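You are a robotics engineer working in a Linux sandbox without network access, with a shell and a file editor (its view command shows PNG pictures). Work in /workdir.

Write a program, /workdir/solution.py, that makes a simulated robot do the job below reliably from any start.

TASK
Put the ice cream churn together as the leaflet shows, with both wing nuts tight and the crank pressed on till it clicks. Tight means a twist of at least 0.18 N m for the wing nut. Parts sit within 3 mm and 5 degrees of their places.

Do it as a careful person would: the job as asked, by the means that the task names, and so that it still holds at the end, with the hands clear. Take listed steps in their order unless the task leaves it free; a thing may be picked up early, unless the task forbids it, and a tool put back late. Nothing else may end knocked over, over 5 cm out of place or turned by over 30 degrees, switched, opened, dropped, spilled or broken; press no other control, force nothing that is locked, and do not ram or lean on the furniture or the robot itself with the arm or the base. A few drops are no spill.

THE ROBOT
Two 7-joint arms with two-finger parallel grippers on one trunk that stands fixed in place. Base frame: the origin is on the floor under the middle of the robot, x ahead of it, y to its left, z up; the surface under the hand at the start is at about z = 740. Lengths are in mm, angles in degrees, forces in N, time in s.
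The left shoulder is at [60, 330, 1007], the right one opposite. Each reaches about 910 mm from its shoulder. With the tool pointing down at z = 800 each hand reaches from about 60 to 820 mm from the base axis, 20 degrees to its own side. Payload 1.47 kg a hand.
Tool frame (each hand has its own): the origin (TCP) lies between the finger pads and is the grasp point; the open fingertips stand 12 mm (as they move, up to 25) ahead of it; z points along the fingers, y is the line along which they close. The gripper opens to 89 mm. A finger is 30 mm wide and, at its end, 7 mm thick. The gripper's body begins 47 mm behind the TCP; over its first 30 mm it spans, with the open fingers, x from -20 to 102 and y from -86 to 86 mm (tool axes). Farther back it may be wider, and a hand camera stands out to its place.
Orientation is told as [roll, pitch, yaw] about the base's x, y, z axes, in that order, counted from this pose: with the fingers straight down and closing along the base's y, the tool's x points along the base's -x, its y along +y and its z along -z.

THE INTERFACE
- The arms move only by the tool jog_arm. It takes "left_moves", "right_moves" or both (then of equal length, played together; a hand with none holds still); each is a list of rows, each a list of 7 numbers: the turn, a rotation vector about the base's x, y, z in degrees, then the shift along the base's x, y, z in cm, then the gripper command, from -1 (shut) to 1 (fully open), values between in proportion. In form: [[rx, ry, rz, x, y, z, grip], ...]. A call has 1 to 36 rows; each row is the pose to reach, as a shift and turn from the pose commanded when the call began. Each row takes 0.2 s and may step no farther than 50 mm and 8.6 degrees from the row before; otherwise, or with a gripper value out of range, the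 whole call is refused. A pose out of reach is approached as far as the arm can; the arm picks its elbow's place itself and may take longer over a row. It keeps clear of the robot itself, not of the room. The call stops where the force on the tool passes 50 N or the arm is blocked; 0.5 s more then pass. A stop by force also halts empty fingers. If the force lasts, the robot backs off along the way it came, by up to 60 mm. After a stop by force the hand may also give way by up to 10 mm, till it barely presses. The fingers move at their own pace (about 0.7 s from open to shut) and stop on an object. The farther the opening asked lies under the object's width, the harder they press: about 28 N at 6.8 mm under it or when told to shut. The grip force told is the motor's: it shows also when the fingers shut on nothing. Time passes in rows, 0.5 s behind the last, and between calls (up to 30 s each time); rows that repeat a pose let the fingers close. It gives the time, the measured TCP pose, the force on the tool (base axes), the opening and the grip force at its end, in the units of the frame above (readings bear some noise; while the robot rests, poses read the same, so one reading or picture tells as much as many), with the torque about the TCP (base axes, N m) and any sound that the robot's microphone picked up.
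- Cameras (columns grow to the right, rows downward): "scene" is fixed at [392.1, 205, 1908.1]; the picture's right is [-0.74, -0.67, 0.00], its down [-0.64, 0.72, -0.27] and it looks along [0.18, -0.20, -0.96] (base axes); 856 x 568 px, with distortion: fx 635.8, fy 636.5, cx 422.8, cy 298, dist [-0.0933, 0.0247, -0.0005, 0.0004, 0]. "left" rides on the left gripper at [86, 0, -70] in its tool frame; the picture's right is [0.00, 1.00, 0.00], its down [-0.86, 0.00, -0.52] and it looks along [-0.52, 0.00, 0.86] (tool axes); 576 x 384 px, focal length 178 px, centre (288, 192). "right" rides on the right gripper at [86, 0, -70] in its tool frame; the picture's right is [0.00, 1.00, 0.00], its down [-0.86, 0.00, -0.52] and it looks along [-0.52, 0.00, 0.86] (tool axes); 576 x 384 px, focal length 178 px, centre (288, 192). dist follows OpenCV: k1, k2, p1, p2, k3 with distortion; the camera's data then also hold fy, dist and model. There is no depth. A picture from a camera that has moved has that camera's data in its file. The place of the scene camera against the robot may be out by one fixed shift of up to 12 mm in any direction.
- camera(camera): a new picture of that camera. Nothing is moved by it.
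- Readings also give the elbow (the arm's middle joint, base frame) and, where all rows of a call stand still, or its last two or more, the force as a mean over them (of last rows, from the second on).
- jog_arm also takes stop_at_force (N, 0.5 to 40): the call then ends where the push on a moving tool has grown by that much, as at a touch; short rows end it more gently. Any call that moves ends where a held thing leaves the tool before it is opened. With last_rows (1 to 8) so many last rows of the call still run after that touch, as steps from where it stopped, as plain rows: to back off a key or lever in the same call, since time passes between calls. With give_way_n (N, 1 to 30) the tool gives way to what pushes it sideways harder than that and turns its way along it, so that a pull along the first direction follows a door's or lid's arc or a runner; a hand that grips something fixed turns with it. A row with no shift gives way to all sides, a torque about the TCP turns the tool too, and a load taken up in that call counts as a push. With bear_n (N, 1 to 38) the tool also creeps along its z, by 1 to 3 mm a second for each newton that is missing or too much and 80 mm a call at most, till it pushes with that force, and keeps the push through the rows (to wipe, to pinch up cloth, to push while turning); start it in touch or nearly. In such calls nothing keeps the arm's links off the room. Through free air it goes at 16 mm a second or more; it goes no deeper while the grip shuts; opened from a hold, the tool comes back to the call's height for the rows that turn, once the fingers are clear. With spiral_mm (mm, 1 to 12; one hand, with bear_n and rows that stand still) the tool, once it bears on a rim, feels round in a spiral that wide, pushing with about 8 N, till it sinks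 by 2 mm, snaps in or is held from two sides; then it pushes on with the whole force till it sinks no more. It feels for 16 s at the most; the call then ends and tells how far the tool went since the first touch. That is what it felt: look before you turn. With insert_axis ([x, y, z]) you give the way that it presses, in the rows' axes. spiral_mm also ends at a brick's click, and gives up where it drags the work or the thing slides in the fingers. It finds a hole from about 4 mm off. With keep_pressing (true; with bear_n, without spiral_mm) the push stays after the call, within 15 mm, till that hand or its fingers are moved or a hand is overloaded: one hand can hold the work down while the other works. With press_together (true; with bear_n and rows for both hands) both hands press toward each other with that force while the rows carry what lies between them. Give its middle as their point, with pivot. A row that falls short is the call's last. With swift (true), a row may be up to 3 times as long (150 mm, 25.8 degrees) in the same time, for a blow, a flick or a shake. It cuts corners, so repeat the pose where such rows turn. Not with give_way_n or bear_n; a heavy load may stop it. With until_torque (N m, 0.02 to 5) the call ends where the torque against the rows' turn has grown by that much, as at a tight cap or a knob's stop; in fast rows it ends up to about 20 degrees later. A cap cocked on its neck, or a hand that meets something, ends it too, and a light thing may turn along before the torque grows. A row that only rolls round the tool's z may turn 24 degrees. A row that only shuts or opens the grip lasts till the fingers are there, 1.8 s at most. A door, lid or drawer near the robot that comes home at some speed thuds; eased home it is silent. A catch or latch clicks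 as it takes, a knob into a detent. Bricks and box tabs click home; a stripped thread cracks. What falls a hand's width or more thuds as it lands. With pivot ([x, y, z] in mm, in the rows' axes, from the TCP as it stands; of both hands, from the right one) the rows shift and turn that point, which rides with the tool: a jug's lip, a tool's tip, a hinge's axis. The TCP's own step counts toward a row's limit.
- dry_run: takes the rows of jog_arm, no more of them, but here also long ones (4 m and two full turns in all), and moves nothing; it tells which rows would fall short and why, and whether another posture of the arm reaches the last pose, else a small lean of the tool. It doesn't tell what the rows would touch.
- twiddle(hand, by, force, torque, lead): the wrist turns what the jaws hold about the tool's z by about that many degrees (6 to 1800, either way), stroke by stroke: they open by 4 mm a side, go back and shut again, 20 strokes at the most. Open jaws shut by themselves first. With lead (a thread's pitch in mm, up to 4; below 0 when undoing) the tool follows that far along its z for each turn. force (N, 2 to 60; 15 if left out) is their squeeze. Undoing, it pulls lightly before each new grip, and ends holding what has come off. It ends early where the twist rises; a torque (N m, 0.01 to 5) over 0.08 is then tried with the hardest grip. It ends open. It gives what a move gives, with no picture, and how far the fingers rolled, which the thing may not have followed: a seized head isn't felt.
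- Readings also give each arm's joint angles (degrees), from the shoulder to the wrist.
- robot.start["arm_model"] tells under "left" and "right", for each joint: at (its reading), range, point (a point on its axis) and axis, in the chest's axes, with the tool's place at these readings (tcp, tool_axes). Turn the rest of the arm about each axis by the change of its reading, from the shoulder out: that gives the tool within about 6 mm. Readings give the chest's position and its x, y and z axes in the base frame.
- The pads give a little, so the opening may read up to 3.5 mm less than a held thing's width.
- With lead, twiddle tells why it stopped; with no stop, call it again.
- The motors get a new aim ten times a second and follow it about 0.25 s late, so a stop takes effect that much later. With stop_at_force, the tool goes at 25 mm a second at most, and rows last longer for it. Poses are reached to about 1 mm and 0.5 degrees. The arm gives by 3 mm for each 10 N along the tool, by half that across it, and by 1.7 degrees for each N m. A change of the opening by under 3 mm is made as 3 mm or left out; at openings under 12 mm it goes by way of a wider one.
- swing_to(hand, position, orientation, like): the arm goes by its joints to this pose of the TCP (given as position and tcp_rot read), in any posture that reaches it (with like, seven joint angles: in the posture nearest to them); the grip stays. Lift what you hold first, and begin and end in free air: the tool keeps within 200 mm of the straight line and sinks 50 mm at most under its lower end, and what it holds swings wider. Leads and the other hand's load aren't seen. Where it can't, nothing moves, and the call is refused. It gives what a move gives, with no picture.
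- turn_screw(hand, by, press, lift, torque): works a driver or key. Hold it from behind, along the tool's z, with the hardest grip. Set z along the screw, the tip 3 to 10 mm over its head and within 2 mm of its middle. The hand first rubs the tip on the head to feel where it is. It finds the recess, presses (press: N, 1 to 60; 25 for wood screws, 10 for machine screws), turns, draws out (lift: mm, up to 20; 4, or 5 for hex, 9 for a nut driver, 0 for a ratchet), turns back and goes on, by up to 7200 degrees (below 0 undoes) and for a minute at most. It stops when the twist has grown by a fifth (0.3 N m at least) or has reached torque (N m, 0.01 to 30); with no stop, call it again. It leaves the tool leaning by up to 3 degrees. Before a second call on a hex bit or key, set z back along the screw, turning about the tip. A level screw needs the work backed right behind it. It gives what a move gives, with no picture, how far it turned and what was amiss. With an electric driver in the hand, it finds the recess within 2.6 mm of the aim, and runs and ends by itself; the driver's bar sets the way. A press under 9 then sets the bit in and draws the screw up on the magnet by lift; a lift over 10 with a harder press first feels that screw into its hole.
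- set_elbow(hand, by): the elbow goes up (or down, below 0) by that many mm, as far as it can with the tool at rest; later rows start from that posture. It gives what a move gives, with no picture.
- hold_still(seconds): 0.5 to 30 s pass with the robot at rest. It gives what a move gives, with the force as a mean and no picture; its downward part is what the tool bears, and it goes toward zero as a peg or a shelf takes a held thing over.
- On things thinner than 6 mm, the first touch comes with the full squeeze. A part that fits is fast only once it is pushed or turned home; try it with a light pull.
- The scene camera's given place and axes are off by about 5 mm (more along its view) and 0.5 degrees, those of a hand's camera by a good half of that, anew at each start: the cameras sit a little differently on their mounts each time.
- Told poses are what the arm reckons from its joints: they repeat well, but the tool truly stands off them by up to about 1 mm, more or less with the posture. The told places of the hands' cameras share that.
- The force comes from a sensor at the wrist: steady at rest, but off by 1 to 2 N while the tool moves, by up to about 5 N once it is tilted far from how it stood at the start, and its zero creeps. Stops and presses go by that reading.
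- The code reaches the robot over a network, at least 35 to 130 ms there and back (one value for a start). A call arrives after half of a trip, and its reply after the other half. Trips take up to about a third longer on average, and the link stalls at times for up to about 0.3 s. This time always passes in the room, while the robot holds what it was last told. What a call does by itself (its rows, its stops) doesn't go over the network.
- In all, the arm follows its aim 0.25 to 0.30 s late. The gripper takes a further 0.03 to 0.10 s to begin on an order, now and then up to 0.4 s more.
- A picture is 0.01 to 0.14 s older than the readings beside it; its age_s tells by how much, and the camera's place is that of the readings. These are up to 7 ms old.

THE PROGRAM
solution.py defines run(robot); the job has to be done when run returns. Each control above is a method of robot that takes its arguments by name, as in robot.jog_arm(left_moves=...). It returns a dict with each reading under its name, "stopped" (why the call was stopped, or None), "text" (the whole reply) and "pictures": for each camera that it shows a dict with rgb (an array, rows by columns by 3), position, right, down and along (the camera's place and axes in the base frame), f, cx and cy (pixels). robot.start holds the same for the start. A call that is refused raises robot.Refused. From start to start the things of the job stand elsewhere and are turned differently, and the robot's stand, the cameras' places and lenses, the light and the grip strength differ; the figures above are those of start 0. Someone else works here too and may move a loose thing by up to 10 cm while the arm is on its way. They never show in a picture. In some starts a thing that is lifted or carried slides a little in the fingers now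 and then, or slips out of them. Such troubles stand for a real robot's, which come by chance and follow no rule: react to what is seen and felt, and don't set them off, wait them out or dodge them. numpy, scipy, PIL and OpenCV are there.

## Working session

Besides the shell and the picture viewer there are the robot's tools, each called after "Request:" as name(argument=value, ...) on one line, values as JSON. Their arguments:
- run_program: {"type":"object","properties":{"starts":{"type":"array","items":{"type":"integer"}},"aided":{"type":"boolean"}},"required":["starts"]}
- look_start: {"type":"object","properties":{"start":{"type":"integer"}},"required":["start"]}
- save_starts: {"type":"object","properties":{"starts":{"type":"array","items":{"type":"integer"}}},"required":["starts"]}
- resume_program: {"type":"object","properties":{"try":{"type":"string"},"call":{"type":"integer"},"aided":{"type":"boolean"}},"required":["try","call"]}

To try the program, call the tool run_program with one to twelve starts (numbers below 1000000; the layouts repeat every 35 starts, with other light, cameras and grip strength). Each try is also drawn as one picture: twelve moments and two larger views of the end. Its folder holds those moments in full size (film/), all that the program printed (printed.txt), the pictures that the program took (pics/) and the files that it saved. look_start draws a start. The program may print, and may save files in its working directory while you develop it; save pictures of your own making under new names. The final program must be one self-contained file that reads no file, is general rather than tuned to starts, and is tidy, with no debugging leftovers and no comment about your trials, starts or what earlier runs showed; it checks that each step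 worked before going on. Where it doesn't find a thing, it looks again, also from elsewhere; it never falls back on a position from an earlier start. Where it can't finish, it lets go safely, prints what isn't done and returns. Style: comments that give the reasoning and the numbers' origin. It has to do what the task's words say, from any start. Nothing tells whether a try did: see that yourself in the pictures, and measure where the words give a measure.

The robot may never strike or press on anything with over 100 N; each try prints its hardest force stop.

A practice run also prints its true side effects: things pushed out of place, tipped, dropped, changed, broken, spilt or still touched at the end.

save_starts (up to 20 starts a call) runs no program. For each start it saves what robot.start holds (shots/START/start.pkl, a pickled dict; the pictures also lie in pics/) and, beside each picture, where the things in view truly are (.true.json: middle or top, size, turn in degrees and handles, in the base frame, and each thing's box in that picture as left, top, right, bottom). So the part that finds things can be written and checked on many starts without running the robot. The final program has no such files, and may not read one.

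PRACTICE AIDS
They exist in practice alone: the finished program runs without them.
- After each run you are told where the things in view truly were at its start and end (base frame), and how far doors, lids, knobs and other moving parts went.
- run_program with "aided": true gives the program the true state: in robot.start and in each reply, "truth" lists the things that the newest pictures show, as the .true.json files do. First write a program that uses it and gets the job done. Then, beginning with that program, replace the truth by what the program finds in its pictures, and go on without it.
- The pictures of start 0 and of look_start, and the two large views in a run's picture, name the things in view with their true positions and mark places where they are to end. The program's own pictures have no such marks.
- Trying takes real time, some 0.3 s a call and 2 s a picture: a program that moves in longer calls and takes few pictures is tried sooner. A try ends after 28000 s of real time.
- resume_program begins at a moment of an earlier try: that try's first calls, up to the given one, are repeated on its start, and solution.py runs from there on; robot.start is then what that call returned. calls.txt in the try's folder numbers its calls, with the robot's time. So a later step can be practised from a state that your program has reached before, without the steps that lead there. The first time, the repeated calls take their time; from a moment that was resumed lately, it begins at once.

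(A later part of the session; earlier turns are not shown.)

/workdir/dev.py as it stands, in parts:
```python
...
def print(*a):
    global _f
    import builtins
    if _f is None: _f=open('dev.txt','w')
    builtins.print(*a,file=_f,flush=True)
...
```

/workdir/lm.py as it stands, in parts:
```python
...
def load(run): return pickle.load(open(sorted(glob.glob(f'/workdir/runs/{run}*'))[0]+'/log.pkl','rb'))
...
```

View /workdir/v/m.png

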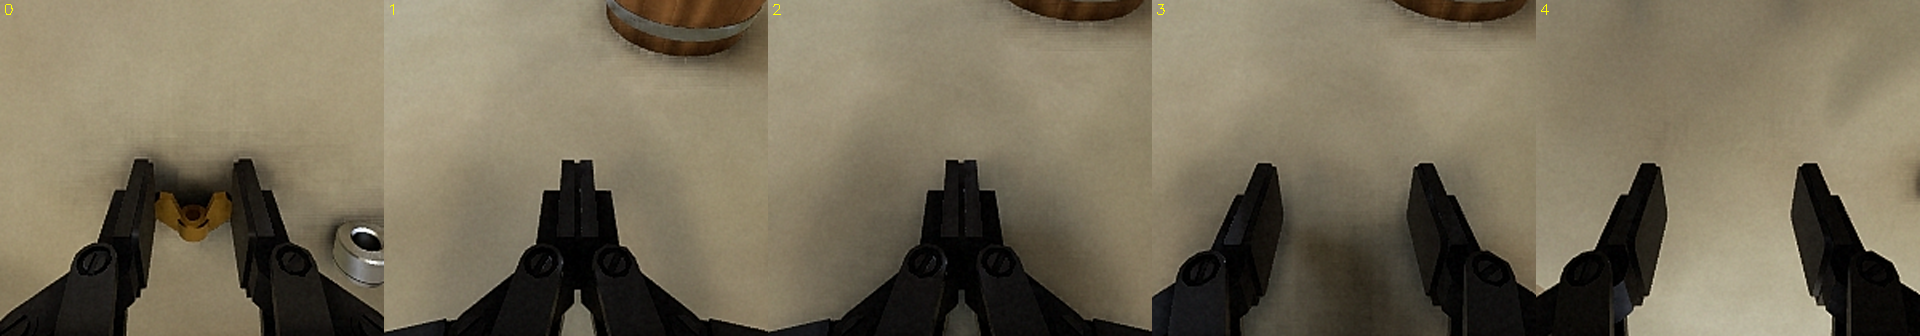

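```bash
cd /workdir; ls; wc -l *.py; cat dev.py
```

```text
__pycache__
ba.py
dev.py
geo.py
layouts.txt
lm.py
mont.py
pics
runs
shots
solution.py
src
start0
v
   82 ba.py
   58 dev.py
   56 geo.py
   16 lm.py
   18 mont.py
   16 solution.py
  246 total
import numpy as np, pickle, os, warnings
warnings.simplefilter('ignore')
from scipy.spatial.transform import Rotation as Rot
np.set_printoptions(precision=2,suppress=True,linewidth=200)
R0=np.diag([-1.,1,-1]); RD=np.diag([1.,-1,-1])
SH={'left':np.array([60,330,1007.]),'right':np.array([60,-330,1007.])}
def att(az,tilt=0,roll=0): return Rot.from_euler('ZYX',[az,-tilt,roll],degrees=True).as_matrix()@RD
def told(e): return Rot.from_euler('xyz',e,degrees=True).as_matrix()@R0
def radial(h,p): return np.degrees(np.arctan2(p[1]-SH[h][1],p[0]-SH[h][0]))
_f=None
def print(*a):
    global _f
    import builtins
    if _f is None: _f=open('dev.txt','w')
    builtins.print(*a,file=_f,flush=True)
class B:
    def __init__(s,robot):
        s.r=robot; s.last=robot.start; s.g={h:s.last[h+'_opening']/44.45-1 if s.last[h+'_gripper_force']<1 else -1 for h in SH}; s.log=[]
        for h in SH: s.g[h]=float(np.clip(s.g[h],-1,1))
    def pose(s,h): return np.array(s.last[h+'_position']),told(s.last[h+'_tcp_rot'])
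    def ang(s,h):
        p,R=s.pose(h); a=Rot.from_matrix(R@RD).as_euler('ZYX',degrees=True); a[1]*=-1
        g=radial(h,p)+(1 if h=='left' else -1)*s.last[h+'_joint angles'][6]; a[0]+=360*np.round((g-a[0])/360); return a
    def say(s,h,m=''):
        L=s.last; f=lambda v,n=1:' '.join(f'{x:.{n}f}' for x in v)
        ex={k[:30]:str(v)[:200] for k,v in L.items() if not k.startswith(('stopped','left_','right_','chest','left joints','right joints')) and k not in('t','text','stopped','pictures','truth','arm_model')}
        print(f"{L['t']:.0f} {h[0]} {m}|p {f(L[h+'_position'])}|a {f(s.ang(h))}|F {f(L[h+'_wrist_force'])}|M {f(L[h+'_moment'],2)}|o {L[h+'_opening']} {L[h+'_gripper_force']:.0f}|J {f(L[h+'_joint angles'],0)}|",(L['stopped'] or '')[:170].replace('the commanded pose now lies on','').replace('the force on the tool changed by as much as was asked','FORCE'),ex or '')
    def jog(s,h,rows,m='',**k):
        s.last=s.r.jog_arm(**{h+'_moves':[[float(x) for x in r] for r in rows]},**k); s.say(h,m); return s.last
    def go(s,h,p,az=None,tilt=0,roll=0,step=40,dstep=7.5,hold=0,**k):
        p=np.array(p,float)
        for _ in range(5):
            p0,Ra=s.pose(h); a0=s.ang(h); a1=a0 if az is None else np.array([az,tilt,roll],float)
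            n=int(max(np.linalg.norm(p-p0)/step,np.linalg.norm(a1-a0)/dstep))+1
            rows=[[*Rot.from_matrix(att(*(a0+(a1-a0)*i/n))@Ra.T).as_rotvec(degrees=True),*((p-p0)*i/n/10),s.g[h]] for i in range(1,n+1)]
            rows+=[rows[-1]]*hold
            s.jog(h,rows[:36],'go '+' '.join(f'{x:.1f}' for x in p),**k)
            if len(rows)<=36 or s.last['stopped']: break
        return s.last
    def by(s,h,d,**k): return s.go(h,s.pose(h)[0]+d,**k)
    def grip(s,h,w):
        s.g[h]=float(np.clip(w/44.45-1,-1,1)); return s.jog(h,[[0]*6+[s.g[h]]],f'grip {w}')
    def pic(s,c,tag=''):
        r=s.r.camera(camera=c); P=dict(r['pictures'][c]); P['cam']=c; P['tag']=tag; P['truth']=r.get('truth')
        P['read']={k:v for k,v in s.last.items() if k not in('pictures','text','arm_model','truth')}
        s.log.append(P); print('pic',len(s.log)-1,c,tag); return P
    def save(s): pickle.dump(s.log,open('log.pkl','wb'))
    def truth(s,name,T=None): return [t for t in (T or s.r.start['truth']) if t['name']==name]

__all__=[k for k in dir() if k!='print' and not k.startswith('_')]
def tip(w): return 11+np.sqrt(55**2-(w/2-8.2)**2)-41.3
def fine(b,h,p,*a,tol=.7):
    b.go(h,p,*a,hold=1)
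    for _ in range(4):
        if np.linalg.norm(b.pose(h)[0]-p)<tol: break
        b.go(h,p,*a)
def dirv(a): return np.array([np.cos(np.radians(a)),np.sin(np.radians(a)),0])
__all__+=['tip','fine','dirv']
```

```bash
cd /workdir; cat geo.py; cat lm.py; cat solution.py
```

```text
# dev: bundle adjustment of shapes, poses and camera mounts on edges
import numpy as np, cv2
from scipy.spatial import ConvexHull
from scipy.spatial.transform import Rotation as Rot
from scipy.ndimage import map_coordinates
from dev import told, att
def ring(r,z,x=0,y=0,n=40):
    a=np.arange(n)*2*np.pi/n; return np.c_[x+r*np.cos(a),y+r*np.sin(a),np.full(n,z,float)]
def lathe(prof,x=0,y=0,n=40): return np.vstack([ring(r,z,x,y,n) for r,z in prof])
def box(xs,ys,zs): return np.array([[x,y,z] for x in xs for y in ys for z in zs],float)
class Shape:
    def __init__(s,solids,step=1.5,skip=None):
        I=[];s.planes=[];off=0;N=[];own=[]
        for k,P in enumerate(solids):
            H=ConvexHull(P); s.planes.append(np.unique(H.equations.round(5),axis=0))
            for f,nb in enumerate(H.neighbors):
                for m,g in enumerate(nb):
                    na,nb_=H.equations[f,:3],H.equations[g,:3]
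                    if g>f and na@nb_<.9999:
                        i,j=np.delete(H.simplices[f],m); n=max(1,int(np.linalg.norm(P[i]-P[j])/step+.5))
                        for t in (np.arange(n)+.5)/n: I.append((i+off,j+off,t,n)); N.append((na,nb_)); own.append(k)
            off+=len(P)
        I=np.array(I); s.i=I[:,0].astype(int); s.j=I[:,1].astype(int); s.t=I[:,2:3]; s.N=np.array(N); s.own=np.array(own)
        V=np.vstack(solids); s.X=s.pts(V); s.T=(V[s.j]-V[s.i])/I[:,3:]; s.sharp=(s.N[:,0]*s.N[:,1]).sum(1)<.8
    def pts(s,V,k=slice(None)): return V[s.i[k]]*(1-s.t[k])+V[s.j[k]]*s.t[k]
    def hides(s,X,eye):
        hid=np.zeros(len(X),bool)
        for pl in s.planes:
            d0=X@pl[:,:3].T+pl[:,3]+.03; d1=pl[:,:3]@eye+pl[:,3]+.03
            with np.errstate(all='ignore'): t=d0/(d0-d1)
            lo=np.where(d0>d1,t,-1e9).max(1); hi=np.where(d0<d1,t,1e9).min(1)
            hid|=(np.maximum(lo,0)<np.minimum(hi,1))
        return hid
    def visible(s,eye,sil=False):
        f=np.einsum('nkd,nd->nk',s.N,eye-s.X)>0
        k=np.nonzero((f[:,0]!=f[:,1])|(f.all(1)&s.sharp&(not sil)))[0]
        return k[~s.hides(s.X[k],eye)]
CR=np.array([[0,1,0],[-.856,0,-.517],[-.517,0,.856]]); CR=CR/np.linalg.norm(CR,axis=1)[:,None]; CP=np.array([86.4,0,-70.])
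def camera(P,mount,dp=np.zeros(6)):
    h=P['cam']; p=np.array(P['read'][h+'_position'])+dp[:3]
    R=np.array([P['right'],P['down'],P['along']]).T@CR
    R=Rot.from_rotvec(dp[3:],degrees=True).as_matrix()@R
    return p+R@(CP+mount[:3]),(R@Rot.from_rotvec(mount[3:],degrees=True).as_matrix()@CR.T).T,p,R
def proj(c,C,X,f=178.4):
    q=(X-c)@C.T; return q[:,:2]/q[:,2:]*f+[287.5,191.5]
def measure(img,u,n,reach):
    s=np.arange(-reach-1,reach+1.01,.25); t=np.c_[-n[:,1],n[:,0]]
    prof=0
    for o in(-.7,0,.7):
        q=(u+o*t)[:,None]+s[None,:,None]*n[:,None]
        prof=prof+cv2.remap(img,q[...,0].astype('f4'),q[...,1].astype('f4'),cv2.INTER_CUBIC,borderMode=cv2.BORDER_REPLICATE)/3
    g=np.linalg.norm(prof[:,4:]-prof[:,:-4],axis=2); s=s[2:-2]
    pk=(g[:,1:-1]>g[:,:-2])&(g[:,1:-1]>=g[:,2:])
    sc=pk*g[:,1:-1]*np.exp(-.5*(s[1:-1]/(.6*reach))**2); k=sc.argmax(1)+1; r=np.arange(len(u))
    a,b,c=g[r,k-1],g[r,k],g[r,k+1]
    return s[k]+.25*np.clip(.5*(a-c)/np.minimum(a-2*b+c,-1e-6),-1,1),b*pk[r,k-1]
import pickle,sys,glob,cv2,numpy as np
def load(run): return pickle.load(open(sorted(glob.glob(f'/workdir/runs/{run}*'))[0]+'/log.pkl','rb'))
def tile(ims,cols,out='/workdir/v/m.png'):
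    H=max(i.shape[0] for i in ims);W=max(i.shape[1] for i in ims)
    ims=[np.pad(i,((0,H-i.shape[0]),(0,W-i.shape[1]),(0,0))) for i in ims]
    while len(ims)%cols: ims.append(np.zeros_like(ims[0]))
    cv2.imwrite(out,np.vstack([np.hstack(ims[i:i+cols]) for i in range(0,len(ims),cols)])[...,::-1])
if __name__=='__main__':
    L=load(sys.argv[1]); cols=int(sys.argv[2]); sc=float(sys.argv[3]); c=None if sys.argv[4]=='-' else list(map(int,sys.argv[4].split(',')))
    ims=[]
    for n in sys.argv[5:]:
        im=L[int(n)]['rgb']
        if c: im=im[c[1]:c[3],c[0]:c[2]]
        im=cv2.resize(np.ascontiguousarray(im),None,fx=sc,fy=sc,interpolation=cv2.INTER_CUBIC if sc>1 else cv2.INTER_AREA)
        cv2.putText(im,n,(3,14),0,0.5,(255,255,0),1); ims.append(im)
    tile(ims,cols)
import sys; sys.path.insert(0,'/workdir')
from dev import *
def run(robot):
    b=B(robot); h='right'; up=np.array([0,0,1.])
    W=np.array([450,-150,0.])
    b.grip(h,50)
    for t in (60,70):
        b.go(h,[450,-150,800],60,t); b.go(h,[450,-150,750],60,t,stop_at_force=2); b.by(h,[0,0,20])
    b.go(h,[450,-250,850],0,0)
    c=np.array([679.5,-325,747])+4.2*dirv(-170); G=np.array([-8,0,tip(34)-5.8])
    p=c-att(-170,0)@G
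    b.go(h,[600,-325,850],-170,0);b.go(h,p+60*up,-170,0); fine(b,h,p,-170,0,tol=.5); b.grip(h,0); b.pic(h,'nut held')
    b.go(h,p+30*up,-170,0); b.go(h,W+800*up,60,0); p=W+756.6*up-att(60,68)@G
    b.go(h,p+30*up,60,68); b.pic(h,'turned'); b.go(h,p+6*up,60,68); b.go(h,p-4*up,60,68,stop_at_force=2); b.pic(h,'down'); b.grip(h,55); b.pic(h,'released')
    b.by(h,50*up); b.go(h,W+800*up,60,0); b.pic(h,'standing')
    b.save()
```

View /workdir/start0/pics/000_scene.png

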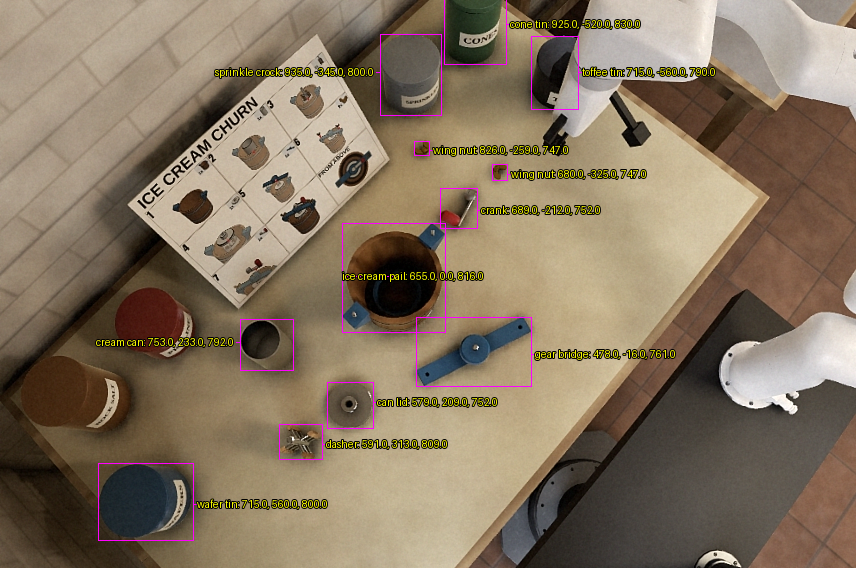

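```bash
cd /workdir; head -c 9000 layouts.txt; python3 - <<'E'
from lm import *
L=load('005'); print([(i,p['cam'][0],p['tag']) for i,p in enumerate(L)])
L=load('007'); print([(i,p['cam'][0],p['tag']) for i,p in enumerate(L)])
E
cat runs/009*/dev.txt | cut -c1-260
```

```text
0 [446.2, 672.6, 1006.3] [575.1, -332.8, 1030.0] [0.0, -0.1, 1007.0] [ 392.1  205.  1908.1] (568, 856, 3) 635.8
     can lid [579.0, 209.0, 752.0] [82.0, 82.0, 25.0] 76.0 0 [740.0, 765.0] {}
     crank [689.0, -212.0, 752.0] [86.0, 24.0, 44.0] 106.0 88 [738.0, 766.0] {}
     cream can [753.0, 233.0, 792.0] [72.0, 72.0, 105.0] -37.0 0 [740.0, 845.0] {}
     dasher [591.0, 313.0, 809.0] [62.0, 62.0, 138.0] 73.0 0 [740.0, 878.0] {}
     gear bridge [478.0, -16.0, 761.0] [224.0, 54.0, 42.0] 69.0 0 [740.0, 782.0] {}
     ice cream pail [655.0, 0.0, 816.0] [224.0, 164.0, 152.0] -90.0 0 [740.0, 891.0] {}
     wing nut [680.0, -325.0, 747.0] [34.0, 14.0, 22.0] -80.0 90 [740.0, 754.0] {}
     wing nut [826.0, -259.0, 747.0] [34.0, 14.0, 22.0] 85.0 90 [740.0, 754.0] {}
1 [456.0, 79.4, 1030.8] [378.3, -266.3, 1123.5] [0.2, -0.1, 1007.0] [ 418.7 -190.1 1806. ] (568, 856, 3) 588.5
     can lid [482.0, -165.0, 752.0] [82.0, 82.0, 25.0] 3.0 0 [740.0, 765.0] {}
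     crank [592.0, -262.0, 752.0] [86.0, 24.0, 44.0] -18.0 88 [738.0, 766.0] {}
     cream can [736.0, 109.0, 792.0] [72.0, 72.0, 105.0] 33.0 0 [740.0, 845.0] {}
     dasher [505.0, 118.0, 809.0] [62.0, 62.0, 138.0] 49.0 0 [740.0, 878.0] {}
     gear bridge [692.0, -387.0, 761.0] [224.0, 54.0, 42.0] -90.0 0 [740.0, 782.0] {}
     ice cream pail [655.0, -100.0, 816.0] [224.0, 164.0, 152.0] -90.0 0 [740.0, 891.0] {}
     wing nut [461.0, -1.0, 747.0] [34.0, 14.0, 22.0] -6.0 90 [740.0, 754.0] {}
     wing nut [612.0, -428.0, 747.0] [34.0, 14.0, 22.0] -23.0 90 [740.0, 754.0] {}
2 [438.4, 148.2, 1039.3] [333.3, -622.7, 1057.6] [-0.0, 0.1, 1007.0] [ 349.3 -156.8 1907. ] (568, 856, 3) 622.7
     can lid [633.0, 253.0, 752.0] [82.0, 82.0, 25.0] 144.0 0 [740.0, 765.0] {}
     crank [757.0, -362.0, 752.0] [86.0, 24.0, 44.0] -91.0 88 [738.0, 766.0] {}
     cream can [559.0, 86.0, 792.0] [72.0, 72.0, 105.0] 49.0 0 [740.0, 845.0] {}
     dasher [380.0, 177.0, 809.0] [62.0, 62.0, 138.0] 44.0 0 [740.0, 878.0] {}
     gear bridge [605.0, -358.0, 761.0] [224.0, 54.0, 42.0] -121.0 0 [740.0, 782.0] {}
     ice cream pail [605.0, -100.0, 816.0] [224.0, 164.0, 152.0] -90.0 0 [740.0, 891.0] {}
     wing nut [435.0, -72.0, 747.0] [34.0, 14.0, 22.0] -66.0 90 [740.0, 754.0] {}
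     wing nut [764.0, -28.0, 747.0] [34.0, 14.0, 22.0] 41.0 90 [740.0, 754.0] {}
3 [381.3, 88.9, 1100.7] [328.3, -213.1, 1136.9] [0.1, -0.0, 1007.0] [ 229.8  -48.8 1851. ] (568, 856, 3) 686.1
     can lid [613.0, 159.0, 752.0] [82.0, 82.0, 25.0] 155.0 0 [740.0, 765.0] {}
     crank [670.0, -277.0, 752.0] [86.0, 24.0, 44.0] 27.0 88 [738.0, 766.0] {}
     cream can [505.0, -25.0, 792.0] [72.0, 72.0, 105.0] 39.0 0 [740.0, 845.0] {}
     dasher [760.0, 277.0, 809.0] [62.0, 62.0, 138.0] 164.0 0 [740.0, 878.0] {}
     gear bridge [734.0, -447.0, 761.0] [224.0, 54.0, 42.0] -76.0 0 [740.0, 782.0] {}
     wing nut [464.0, -238.0, 747.0] [34.0, 14.0, 22.0] 44.0 90 [740.0, 754.0] {}
     wing nut [468.0, -172.0, 747.0] [34.0, 14.0, 22.0] -164.0 90 [740.0, 754.0] {}
4 [463.1, 653.0, 1047.9] [391.9, -246.1, 1114.1] [-0.1, -0.3, 1007.0] [ 232.2  152.4 1942.3] (568, 856, 3) 680.0
     can lid [492.0, 208.0, 752.0] [82.0, 82.0, 25.0] 128.0 0 [740.0, 765.0] {}
     crank [491.0, -359.0, 752.0] [86.0, 24.0, 44.0] -132.0 88 [738.0, 766.0] {}
     cream can [711.0, 125.0, 792.0] [72.0, 72.0, 105.0] -100.0 0 [740.0, 845.0] {}
     dasher [706.0, 283.0, 809.0] [62.0, 62.0, 138.0] 108.0 0 [740.0, 878.0] {}
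     gear bridge [652.0, -324.0, 761.0] [224.0, 54.0, 42.0] -64.0 0 [740.0, 782.0] {}
     wing nut [410.0, -114.0, 747.0] [34.0, 14.0, 22.0] 122.0 90 [740.0, 754.0] {}
     wing nut [760.0, -295.0, 747.0] [34.0, 14.0, 22.0] 94.0 90 [740.0, 754.0] {}
5 [353.0, 169.4, 1125.3] [375.5, -111.9, 1110.6] [0.1, -0.1, 1006.9] [ 353.8   -7.4 1841.4] (568, 856, 3) 535.6
     can lid [585.0, 217.0, 752.0] [82.0, 82.0, 25.0] -130.0 0 [740.0, 765.0] {}
     crank [358.0, -105.0, 752.0] [86.0, 24.0, 44.0] 24.0 88 [738.0, 766.0] {}
     cream can [457.0, 288.0, 792.0] [72.0, 72.0, 105.0] 31.0 0 [740.0, 845.0] {}
     dasher [537.0, 412.0, 809.0] [62.0, 62.0, 138.0] 15.0 0 [740.0, 878.0] {}
     gear bridge [714.0, -254.0, 761.0] [224.0, 54.0, 42.0] -65.0 0 [740.0, 782.0] {}
     ice cream pail [605.0, 0.0, 816.0] [224.0, 164.0, 152.0] -90.0 0 [740.0, 891.0] {}
     wing nut [458.0, -336.0, 747.0] [34.0, 14.0, 22.0] -79.0 90 [740.0, 754.0] {}
     wing nut [543.0, -375.0, 747.0] [34.0, 14.0, 22.0] 45.0 90 [740.0, 754.0] {}
6 [556.8, 361.5, 1033.8] [431.8, -166.5, 1063.7] [0.2, -0.1, 1007.0] [ 334.2  -35.9 1850. ] (568, 856, 3) 672.6
     can lid [354.0, 297.0, 752.0] [82.0, 82.0, 25.0] 178.0 0 [740.0, 765.0] {}
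     crank [752.0, -195.0, 752.0] [86.0, 24.0, 44.0] 128.0 88 [738.0, 766.0] {}
     cream can [590.0, 273.0, 792.0] [72.0, 72.0, 105.0] -12.0 0 [740.0, 845.0] {}
     dasher [666.0, 421.0, 809.0] [62.0, 62.0, 138.0] 15.0 0 [740.0, 878.0] {}
     gear bridge [522.0, -246.0, 761.0] [224.0, 54.0, 42.0] 57.0 0 [740.0, 782.0] {}
     ice cream pail [605.0, 100.0, 816.0] [224.0, 164.0, 152.0] -90.0 0 [740.0, 891.0] {}
     wing nut [395.0, 29.0, 747.0] [34.0, 14.0, 22.0] 147.0 90 [740.0, 754.0] {}
     wing nut [749.0, -111.0, 747.0] [34.0, 14.0, 22.0] 10.0 90 [740.0, 754.0] {}
7 [368.0, 134.0, 1120.5] [361.5, -149.0, 1084.1] [0.1, 0.1, 1007.2] [ 445.   -93.5 1794.4] (568, 856, 3) 557.1
     can lid [758.0, 152.0, 752.0] [82.0, 82.0, 25.0] -8.0 0 [740.0, 765.0] {}
     crank [796.0, -117.0, 752.0] [86.0, 24.0, 44.0] -95.0 88 [738.0, 766.0] {}
     cream can [538.0, 189.0, 792.0] [72.0, 72.0, 105.0] -35.0 0 [740.0, 845.0] {}
     dasher [452.0, -100.0, 809.0] [62.0, 62.0, 138.0] 64.0 0 [740.0, 878.0] {}
     gear bridge [695.0, -318.0, 761.0] [224.0, 54.0, 42.0] 179.0 0 [740.0, 782.0] {}
     ice cream pail [655.0, -100.0, 816.0] [224.0, 164.0, 152.0] -90.0 0 [740.0, 891.0] {}
     wing nut [531.0, -114.0, 747.0] [34.0, 14.0, 22.0] 58.0 90 [740.0, 754.0] {}
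     wing nut [667.0, -428.0, 747.0] [34.0, 14.0, 22.0] -34.0 90 [740.0, 754.0] {}
8 [373.2, 119.0, 1068.8] [413.2, -208.2, 1069.0] [0.2, -0.0, 1007.0] [ 329.1  -79.8 1817.1] (568, 856, 3) 525.7
     can lid [487.0, 2.0, 752.0] [82.0, 82.0, 25.0] 176.0 0 [740.0, 765.0] {}
     crank [420.0, -176.0, 752.0] [86.0, 24.0, 44.0] 118.0 88 [738.0, 766.0] {}
     cream can [506.0, 183.0, 792.0] [72.0, 72.0, 105.0] -167.0 0 [740.0, 845.0] {}
     dasher [608.0, 34.0, 809.0] [62.0, 62.0, 138.0] 94.0 0 [740.0, 878.0] {}
     gear bridge [750.0, -405.0, 761.0] [224.0, 54.0, 42.0] 96.0 0 [740.0, 782.0] {}
     ice cream pail [655.0, -150.0, 816.0] [224.0, 164.0, 152.0] -90.0 0 [740.0, 891.0] {}
     wing nut [460.0, -78.0, 747.0] [34.0, 14.0, 22.0] -44.0 90 [740.0, 754.0] {}
     wing nut [521.0, -222.0, 747.0] [34.0, 14.0, 22.0] 48.0 90 [740.0, 754.0] {}
9 [436.3, 151.7, 1046.9] [342.1, -190.5, 1114.5] [0.1, -0.0, 1007.0] [ 387.2  108.5 1767.8] (568, 856, 3) 636.8
     can lid [515.0, 28.0, 752.0] [82.0, 82.0, 25.0] 75.0 0 [740.0, 765.0] {}
     crank [516.0, -176.0, 752.0] [86.0, 24.0, 44.0] 92.0 88 [738.0, 766.0] {}
     cream can [627.0, 149.0, 792.0] [72.0, 72.0, 105.0] -166.0 0 [740.0, 845.0] {}
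     dasher [797.0, 157.0, 809.0] [62.0, 62.0, 138.0] 54.0 0 [740.0, 878.0] {}
     gear bridge [737.0, -312.0, 761.0] [224.0, 54.0, 42.0] -81.0 0 [740.0, 782.0] {}
     ice cream pail [705.0, -50.0, 816.0] [224.0, 164.0, 152.0] -90.0 0 [740.0, 891.0] {}
     wing nut [450.0, -209.0, 747.0] [34.0, 14.0, 22.0] 142.0 90 [740.0, 754.0] {}
     wing nut [581.0, -116.0, 747.0] [34.0, 14.0, 22.0] -121.0 90 [740.0, 754.0] {}
10 [419.2, 196.8, 1037.4] [384.0, -565.6, 1119.0] [0.1, -0.0, 1007.2] [ 165.5  290.4 2201.3] (568, 856, 3) 718.9
     can lid [712.0, 280.0, 752.0] [82.0, 82.0, 25.0] -109.0 0 [740.0, 765.0] {}
     crank [332.0, -75.0, 752.0] [86.0, 24.0, 44.0] -52.0 88 [738.0, 766.0] {}
     cream can [440.0, 123.0, 792.0] [72.0, 72.0, 105.0] -173.0 0 [740.0, 845.0] {}
     dasher [552.0, 420.0, 809.0] [62.0, 62.0, 138.0] -143.0 0 [740.0, 878.0] {}
     gear bridge [631.0, -195.0, 761.0] [224.0, 54.0, 42.0] -97.0 0 [740.0, 782.0] {}
     ice cream pail [605.0, 100.0, 816.0] [224.0, 164.0, 152.0] -90.0 0 [740.0, 891.0] {}
     wing nut [457.0, -8.0, 747.0] [34.0, 14.0, 22.0] -113.0 90 [740.0, 754.0] {}
     wing nut [723.0, -80.0, 747.0] [34.0, 14.0, 22.0] -12.0 90 [740.0, 754.0] {}
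11 [366.7, 136.6, 1125.1] [414.7, -206.1, 1053.3] [0.1, 0.0, 1007.0] [ 342.7   43.3 1813.6] (568, 856, 3) 527.4
     can lid [610.0, 188.0, 752.0] [82.0, 82.0, 25.0] -23.0 0 [740.0, 765.0] {}
     crank [738.0, -128.0, 752.0] [86.0, 24.0, 44.0] -107.0 88 [738.0, 766.0] {}
     cream can [380.0, 23.0, 792.0] [72.0, 72.0, 105.0] 168.0 0 [740.0, 845.0] {}
     dasher [752.0, 106.0, 809.0] [62.0, 62.0, 138.0] 147.0 0 [740.0, 878.0] {}
     gear bridge [690.0, -399.0, 761.0] [224.0, 54.0, 42.0] 108.0 0 [740.0, 782.0] {}
     ice cream pail [605.0, -100.0, 816.0] [224.0, 164.0, 152.0] -90.0 0 [740.0, 891.0] {}
     wing nut [410.0, -155.0, 747.0] [34.0, 14.0, 22.0] -[(0, 'r', 'open89'), (1, 'r', 'open70'), (2, 'r', 'open50'), (3, 'r', 'open34'), (4, 'r', 'open20'), (5, 'r', 'open10'), (6, 'r', 'open0'), (7, 'r', 'open89'), (8, 'r', 'pail'), (9, 'r', 'pail'), (10, 'r', 'pail'), (11, 'r', 'pail'), (12, 'r', 'pail'), (13, 'r', 'pail'), (14, 'r', 'pail'), (15, 'r', 'pail'), (16, 'r', 'pail'), (17, 'r', 'pail side'), (18, 'r', 'bridge'), (19, 'r', 'bridge'), (20, 'r', 'bridge'), (21, 'r', 'bridge'), (22, 'r', 'bridge'), (23, 'r', 'crank/nut'), (24, 'r', 'crank/nut'), (25, 'r', 'crank/nut'), (26, 'r', 'crank/nut'), (27, 'r', 'crank/nut'), (28, 'r', 'crank/nut'), (29, 'r', 'crank/nut'), (30, 'r', 'crank/nut'), (31, 'l', 'open89'), (32, 'l', 'open34'), (33, 'l', 'open0'), (34, 'l', 'open89'), (35, 'l', 'left things'), (36, 'l', 'left things'), (37, 'l', 'left things'), (38, 'l', 'left things'), (39, 'l', 'left things'), (40, 'l', 'left things'), (41, 'l', 'lid'), (42, 'l', 'gripper'), (43, 'l', 'gripper'), (44, 'l', 'gripper'), (45, 's', '')]
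[(0, 'l', 'can pre'), (1, 'l', 'can held'), (2, 'l', 'can over'), (3, 'l', 'can in'), (4, 'l', 'can seated'), (5, 'l', 'can done'), (6, 'l', 'dasher pre'), (7, 'l', 'dasher held'), (8, 'l', 'dasher over'), (9, 'l', 'dasher in'), (10, 'l', 'dasher done'), (11, 'l', 'lid pre'), (12, 'l', 'lid held'), (13, 'l', 'lid over'), (14, 'l', 'lid on'), (15, 'l', 'lid done'), (16, 'r', 'bridge pre'), (17, 'r', 'bridge held'), (18, 'r', 'bridge over'), (19, 'r', 'bridge on'), (20, 'r', 'bridge done'), (21, 's', '')]
93 r grip 50|p 500.4 -329.4 1001.1|a -0.3 0.3 0.0|F 0.1 -0.1 0.2|M 0.03 0.02 0.00|o 49.7 0|J 64 -14 -59 119 -13 69 11|  
96 r go 450.0 -150.0 800.0|p 449.7 -149.2 798.8|a 60.4 59.9 -0.4|F -0.6 -0.1 -0.3|M -0.03 -0.05 -0.10|o 49.7 0|J 118 -54 -130 157 -48 -30 -45|  
99 r go 450.0 -150.0 750.0|p 451.1 -150.0 764.8|a 60.3 59.9 -0.3|F 0.2 -0.4 0.2|M -0.03 0.01 -0.03|o 49.7 0|J 122 -60 -137 154 -48 -32 -49| stopped in row 2 (right hand): FORCE;  the row's line, as far along as the tool got 
100 r go 451.1 -150.0 784.8|p 450.4 -150.5 785.0|a 60.2 59.8 -0.3|F -0.1 0.7 -0.1|M -0.11 0.00 -0.10|o 49.7 0|J 120 -56 -133 156 -48 -31 -46|  
101 r go 450.0 -150.0 800.0|p 449.8 -150.3 799.9|a 60.0 70.2 0.0|F 0.2 0.0 -0.3|M -0.04 0.00 -0.03|o 49.7 0|J 112 -69 -134 153 -61 -30 -48|  
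102 r go 450.0 -150.0 750.0|p 449.6 -149.2 778.4|a 59.9 70.2 0.1|F 0.1 0.4 -0.5|M -0.02 -0.02 -0.07|o 49.7 0|J 114 -73 -137 151 -61 -31 -50| stopped in row 2 (right hand): the arm was blocked; the commanded pose is now the measured one {'the right forearm lean
103 r go 449.6 -149.2 798.4|p 449.5 -149.7 797.9|a 59.8 70.1 0.3|F 0.0 0.1 -0.7|M 0.00 -0.03 -0.07|o 49.7 0|J 112 -70 -134 153 -60 -30 -48|  {'stops so far': '1'}
107 r go 450.0 -250.0 850.0|p 450.2 -250.5 850.3|a 0.0 0.4 0.1|F 0.1 0.0 -0.5|M 0.00 0.02 0.01|o 49.7 0|J 51 -4 -40 142 -4 41 15|  {'stops so far': '1'}
112 r go 600.0 -325.0 850.0|p 600.0 -325.0 850.2|a -169.9 -0.1 -0.1|F -0.2 -0.4 -0.4|M 0.05 -0.04 0.00|o 49.7 0|J 46 32 -52 108 31 55 150|  {'stops so far': '1'}
114 r go 667.5 -327.1 825.2|p 667.5 -326.3 826.5|a -170.0 -0.2 0.0|F 0.1 -0.2 -0.4|M 0.03 0.02 -0.01|o 49.7 0|J 35 45 -45 90 35 60 150|  {'stops so far': '1'}
116 r go 667.5 -327.1 765.2|p 667.6 -327.5 763.9|a -170.0 -0.0 -0.1|F 0.1 -0.1 -0.6|M 0.02 0.02 0.00|o 49.7 0|J 33 51 -43 91 40 55 147|  {'stops so far': '1'}
117 r go 667.5 -327.1 765.2|p 667.5 -327.8 765.1|a -170.0 -0.0 -0.1|F -0.2 0.1 -0.4|M -0.01 -0.03 -0.01|o 49.7 0|J 33 51 -43 91 40 55 147|  {'stops so far': '1'}
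118 r go 667.5 -327.1 765.2|p 667.5 -325.9 765.1|a -170.0 -0.0 -0.1|F 0.0 0.4 -0.2|M -0.05 -0.01 0.00|o 49.7 0|J 34 51 -43 91 40 55 147|  {'stops so far': '1'}
118 r go 667.5 -327.1 765.2|p 667.3 -327.4 764.8|a -170.0 -0.0 -0.1|F 0.2 0.0 -0.6|M 0.01 0.04 0.00|o 49.7 0|J 33 51 -43 91 40 55 147|  {'stops so far': '1'}
119 r go 667.5 -327.1 765.2|p 667.5 -327.2 766.2|a -170.0 0.2 0.6|F 0.5 0.1 0.1|M -0.01 0.08 -0.01|o 49.7 0|J 34 51 -43 91 40 55 148|  {'stops so far': '1'}
120 r grip 0|p 667.5 -327.3 766.2|a -170.0 0.2 0.6|F 0.2 0.0 0.3|M -0.01 0.04 0.00|o 33.8 28|J 34 51 -43 91 40 55 148|  {'stops so far': '1'}
pic 0 right nut held
121 r go 667.5 -327.1 795.2|p 667.6 -326.3 794.5|a -170.0 0.1 0.0|F 0.2 0.0 -0.8|M 0.02 0.05 0.00|o 33.8 28|J 34 48 -44 91 38 58 148|  {'stops so far': '1'}
126 r go 450.0 -150.0 800.0|p 526.5 -212.3 798.0|a -21.3 -0.0 -0.4|F -0.1 0.0 -0.1|M 0.02 -0.02 0.00|o 0.0 23|J 34 18 -20 125 10 38 29| stopped in row 21 (right hand): the held thing left the tool; the commanded pose is now the measured one {'stops so far': '1
130 r go 443.1 -162.0 800.8|p 442.5 -161.7 801.0|a 59.8 68.1 0.0|F 0.4 0.7 -0.3|M -0.07 0.00 -0.07|o 0.0 22|J 16 50 -23 146 -60 -90 -3|  {'stops so far': '1'}
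pic 1 right turned
130 r go 443.1 -162.0 776.8|p 443.4 -162.4 776.8|a 59.9 68.0 0.3|F -0.1 0.0 0.1|M -0.09 0.02 -0.06|o 0.0 23|J 12 54 -18 143 -60 -88 -6|  {'stops so far': '1'}
132 r go 443.1 -162.0 766.8|p 443.3 -161.6 766.3|a 59.4 67.9 0.4|F 0.4 0.4 -0.1|M -0.08 0.02 -0.04|o 0.0 22|J 10 56 -16 142 -60 -88 -8|  {'stops so far': '1'}
pic 2 right down
133 r grip 55|p 443.3 -161.7 766.4|a 60.4 67.8 -0.5|F 0.6 0.7 -0.5|M -0.05 0.01 -0.04|o 55.1 0|J 10 56 -16 142 -60 -88 -8|  {'stops so far': '1'}
pic 3 right released
134 r go 443.3 -161.7 816.4|p 443.1 -162.3 816.4|a 60.3 67.8 -0.6|F 0.4 0.3 0.1|M -0.09 0.04 -0.05|o 55.1 0|J 3 43 -12 148 -65 -80 -6|  {'stops so far': '1'}
137 r go 450.0 -150.0 800.0|p 450.1 -150.3 800.1|a 59.9 0.3 0.2|F 0.5 0.1 -0.2|M 0.00 0.08 0.00|o 55.1 0|J 52 38 -40 103 -149 -51 118|  {'stops so far': '1'}
pic 4 right standing
```

```bash
cd /workdir; grep -n "forearm" runs/009*/dev.txt | cut -c200-700; grep -n "forearm" -r runs/009*/*.txt | cut -c1-600 | tail -3; python3 lm.py 005 4 0.6 - 23 24 25 26 27 28 29 30 8 12 18 35; python3 - <<'E'
import pickle,json
S=pickle.load(open('/workdir/shots/0/start.pkl','rb'))
print(json.dumps(S['arm_model'])[:2500])
E
```

```text
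commanded pose is now the measured one {'the right forearm leant on som': '', 'stops so far': '1'}
runs/009_start0/dev.txt:6:102 r go 450.0 -150.0 750.0|p 449.6 -149.2 778.4|a 59.9 70.2 0.1|F 0.1 0.4 -0.5|M -0.02 -0.02 -0.07|o 49.7 0|J 114 -73 -137 151 -61 -31 -50| stopped in row 2 (right hand): the arm was blocked; the commanded pose is now the measured one {'the right forearm leant on som': '', 'stops so far': '1'}
{"left": {"at": [-23.97, 8.1, -18.86, 101.13, 2.72, 71.26, 136.48], "range": [[-175.0, 175.0], [-116.0, 118.0], [-175.0, 175.0], [-3.0, 181.0], [-175.0, 175.0], [-95.0, 178.0], [-175.0, 175.0]], "point": [[60.0, 330.0, 0.0], [60.0, 330.0, 0.0], [97.7, 346.8, 290.1], [135.8, 382.3, 283.1], [391.4, 620.1, 246.1], [391.4, 620.1, 246.1], [446.5, 672.5, 149.1]], "axis": [[0.0, 0.0, -1.0], [-0.4063, 0.9138, 0.0], [-0.1288, -0.0573, -0.99], [-0.6769, 0.7346, 0.0456], [-0.6862, -0.6523, 0.3219], [-0.6888, 0.7249, 0.0006], [0.0008, 0.0, 1.0]], "slides": [false, false, false, false, false, false, false], "tcp": [446.3, 672.5, -0.7], "tool_axes": [[-1.0, -0.0003, 0.0008], [-0.0003, 1.0, 0.0], [-0.0008, 0.0, -1.0]]}, "right": {"at": [112.19, -40.73, -87.01, 95.39, -40.73, 87.83, -152.03], "range": [[-175.0, 175.0], [-116.0, 118.0], [-175.0, 175.0], [-3.0, 181.0], [-175.0, 175.0], [-95.0, 178.0], [-175.0, 175.0]], "point": [[60.0, -330.0, 0.0], [60.0, -330.0, 0.0], [132.2, -507.0, 222.0], [180.0, -485.3, 223.8], [507.9, -368.4, 269.8], [507.9, -368.4, 269.8], [575.1, -332.8, 172.8]], "axis": [[0.0, 0.0, 1.0], [-0.9259, -0.3777, 0.0], [0.2464, -0.6042, 0.7577], [-0.3341, 0.681, 0.6517], [0.8826, 0.4687, -0.0373], [-0.4691, 0.8832, -0.0006], [0.0008, -0.0002, -1.0]], "slides": [false, false, false, false, false, false, false], "tcp": [575.2, -332.8, 23.0], "tool_axes": [[-1.0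, -0.0001, -0.0008], [-0.0001, 1.0, -0.0002], [0.0008, -0.0002, -1.0]]}}
```

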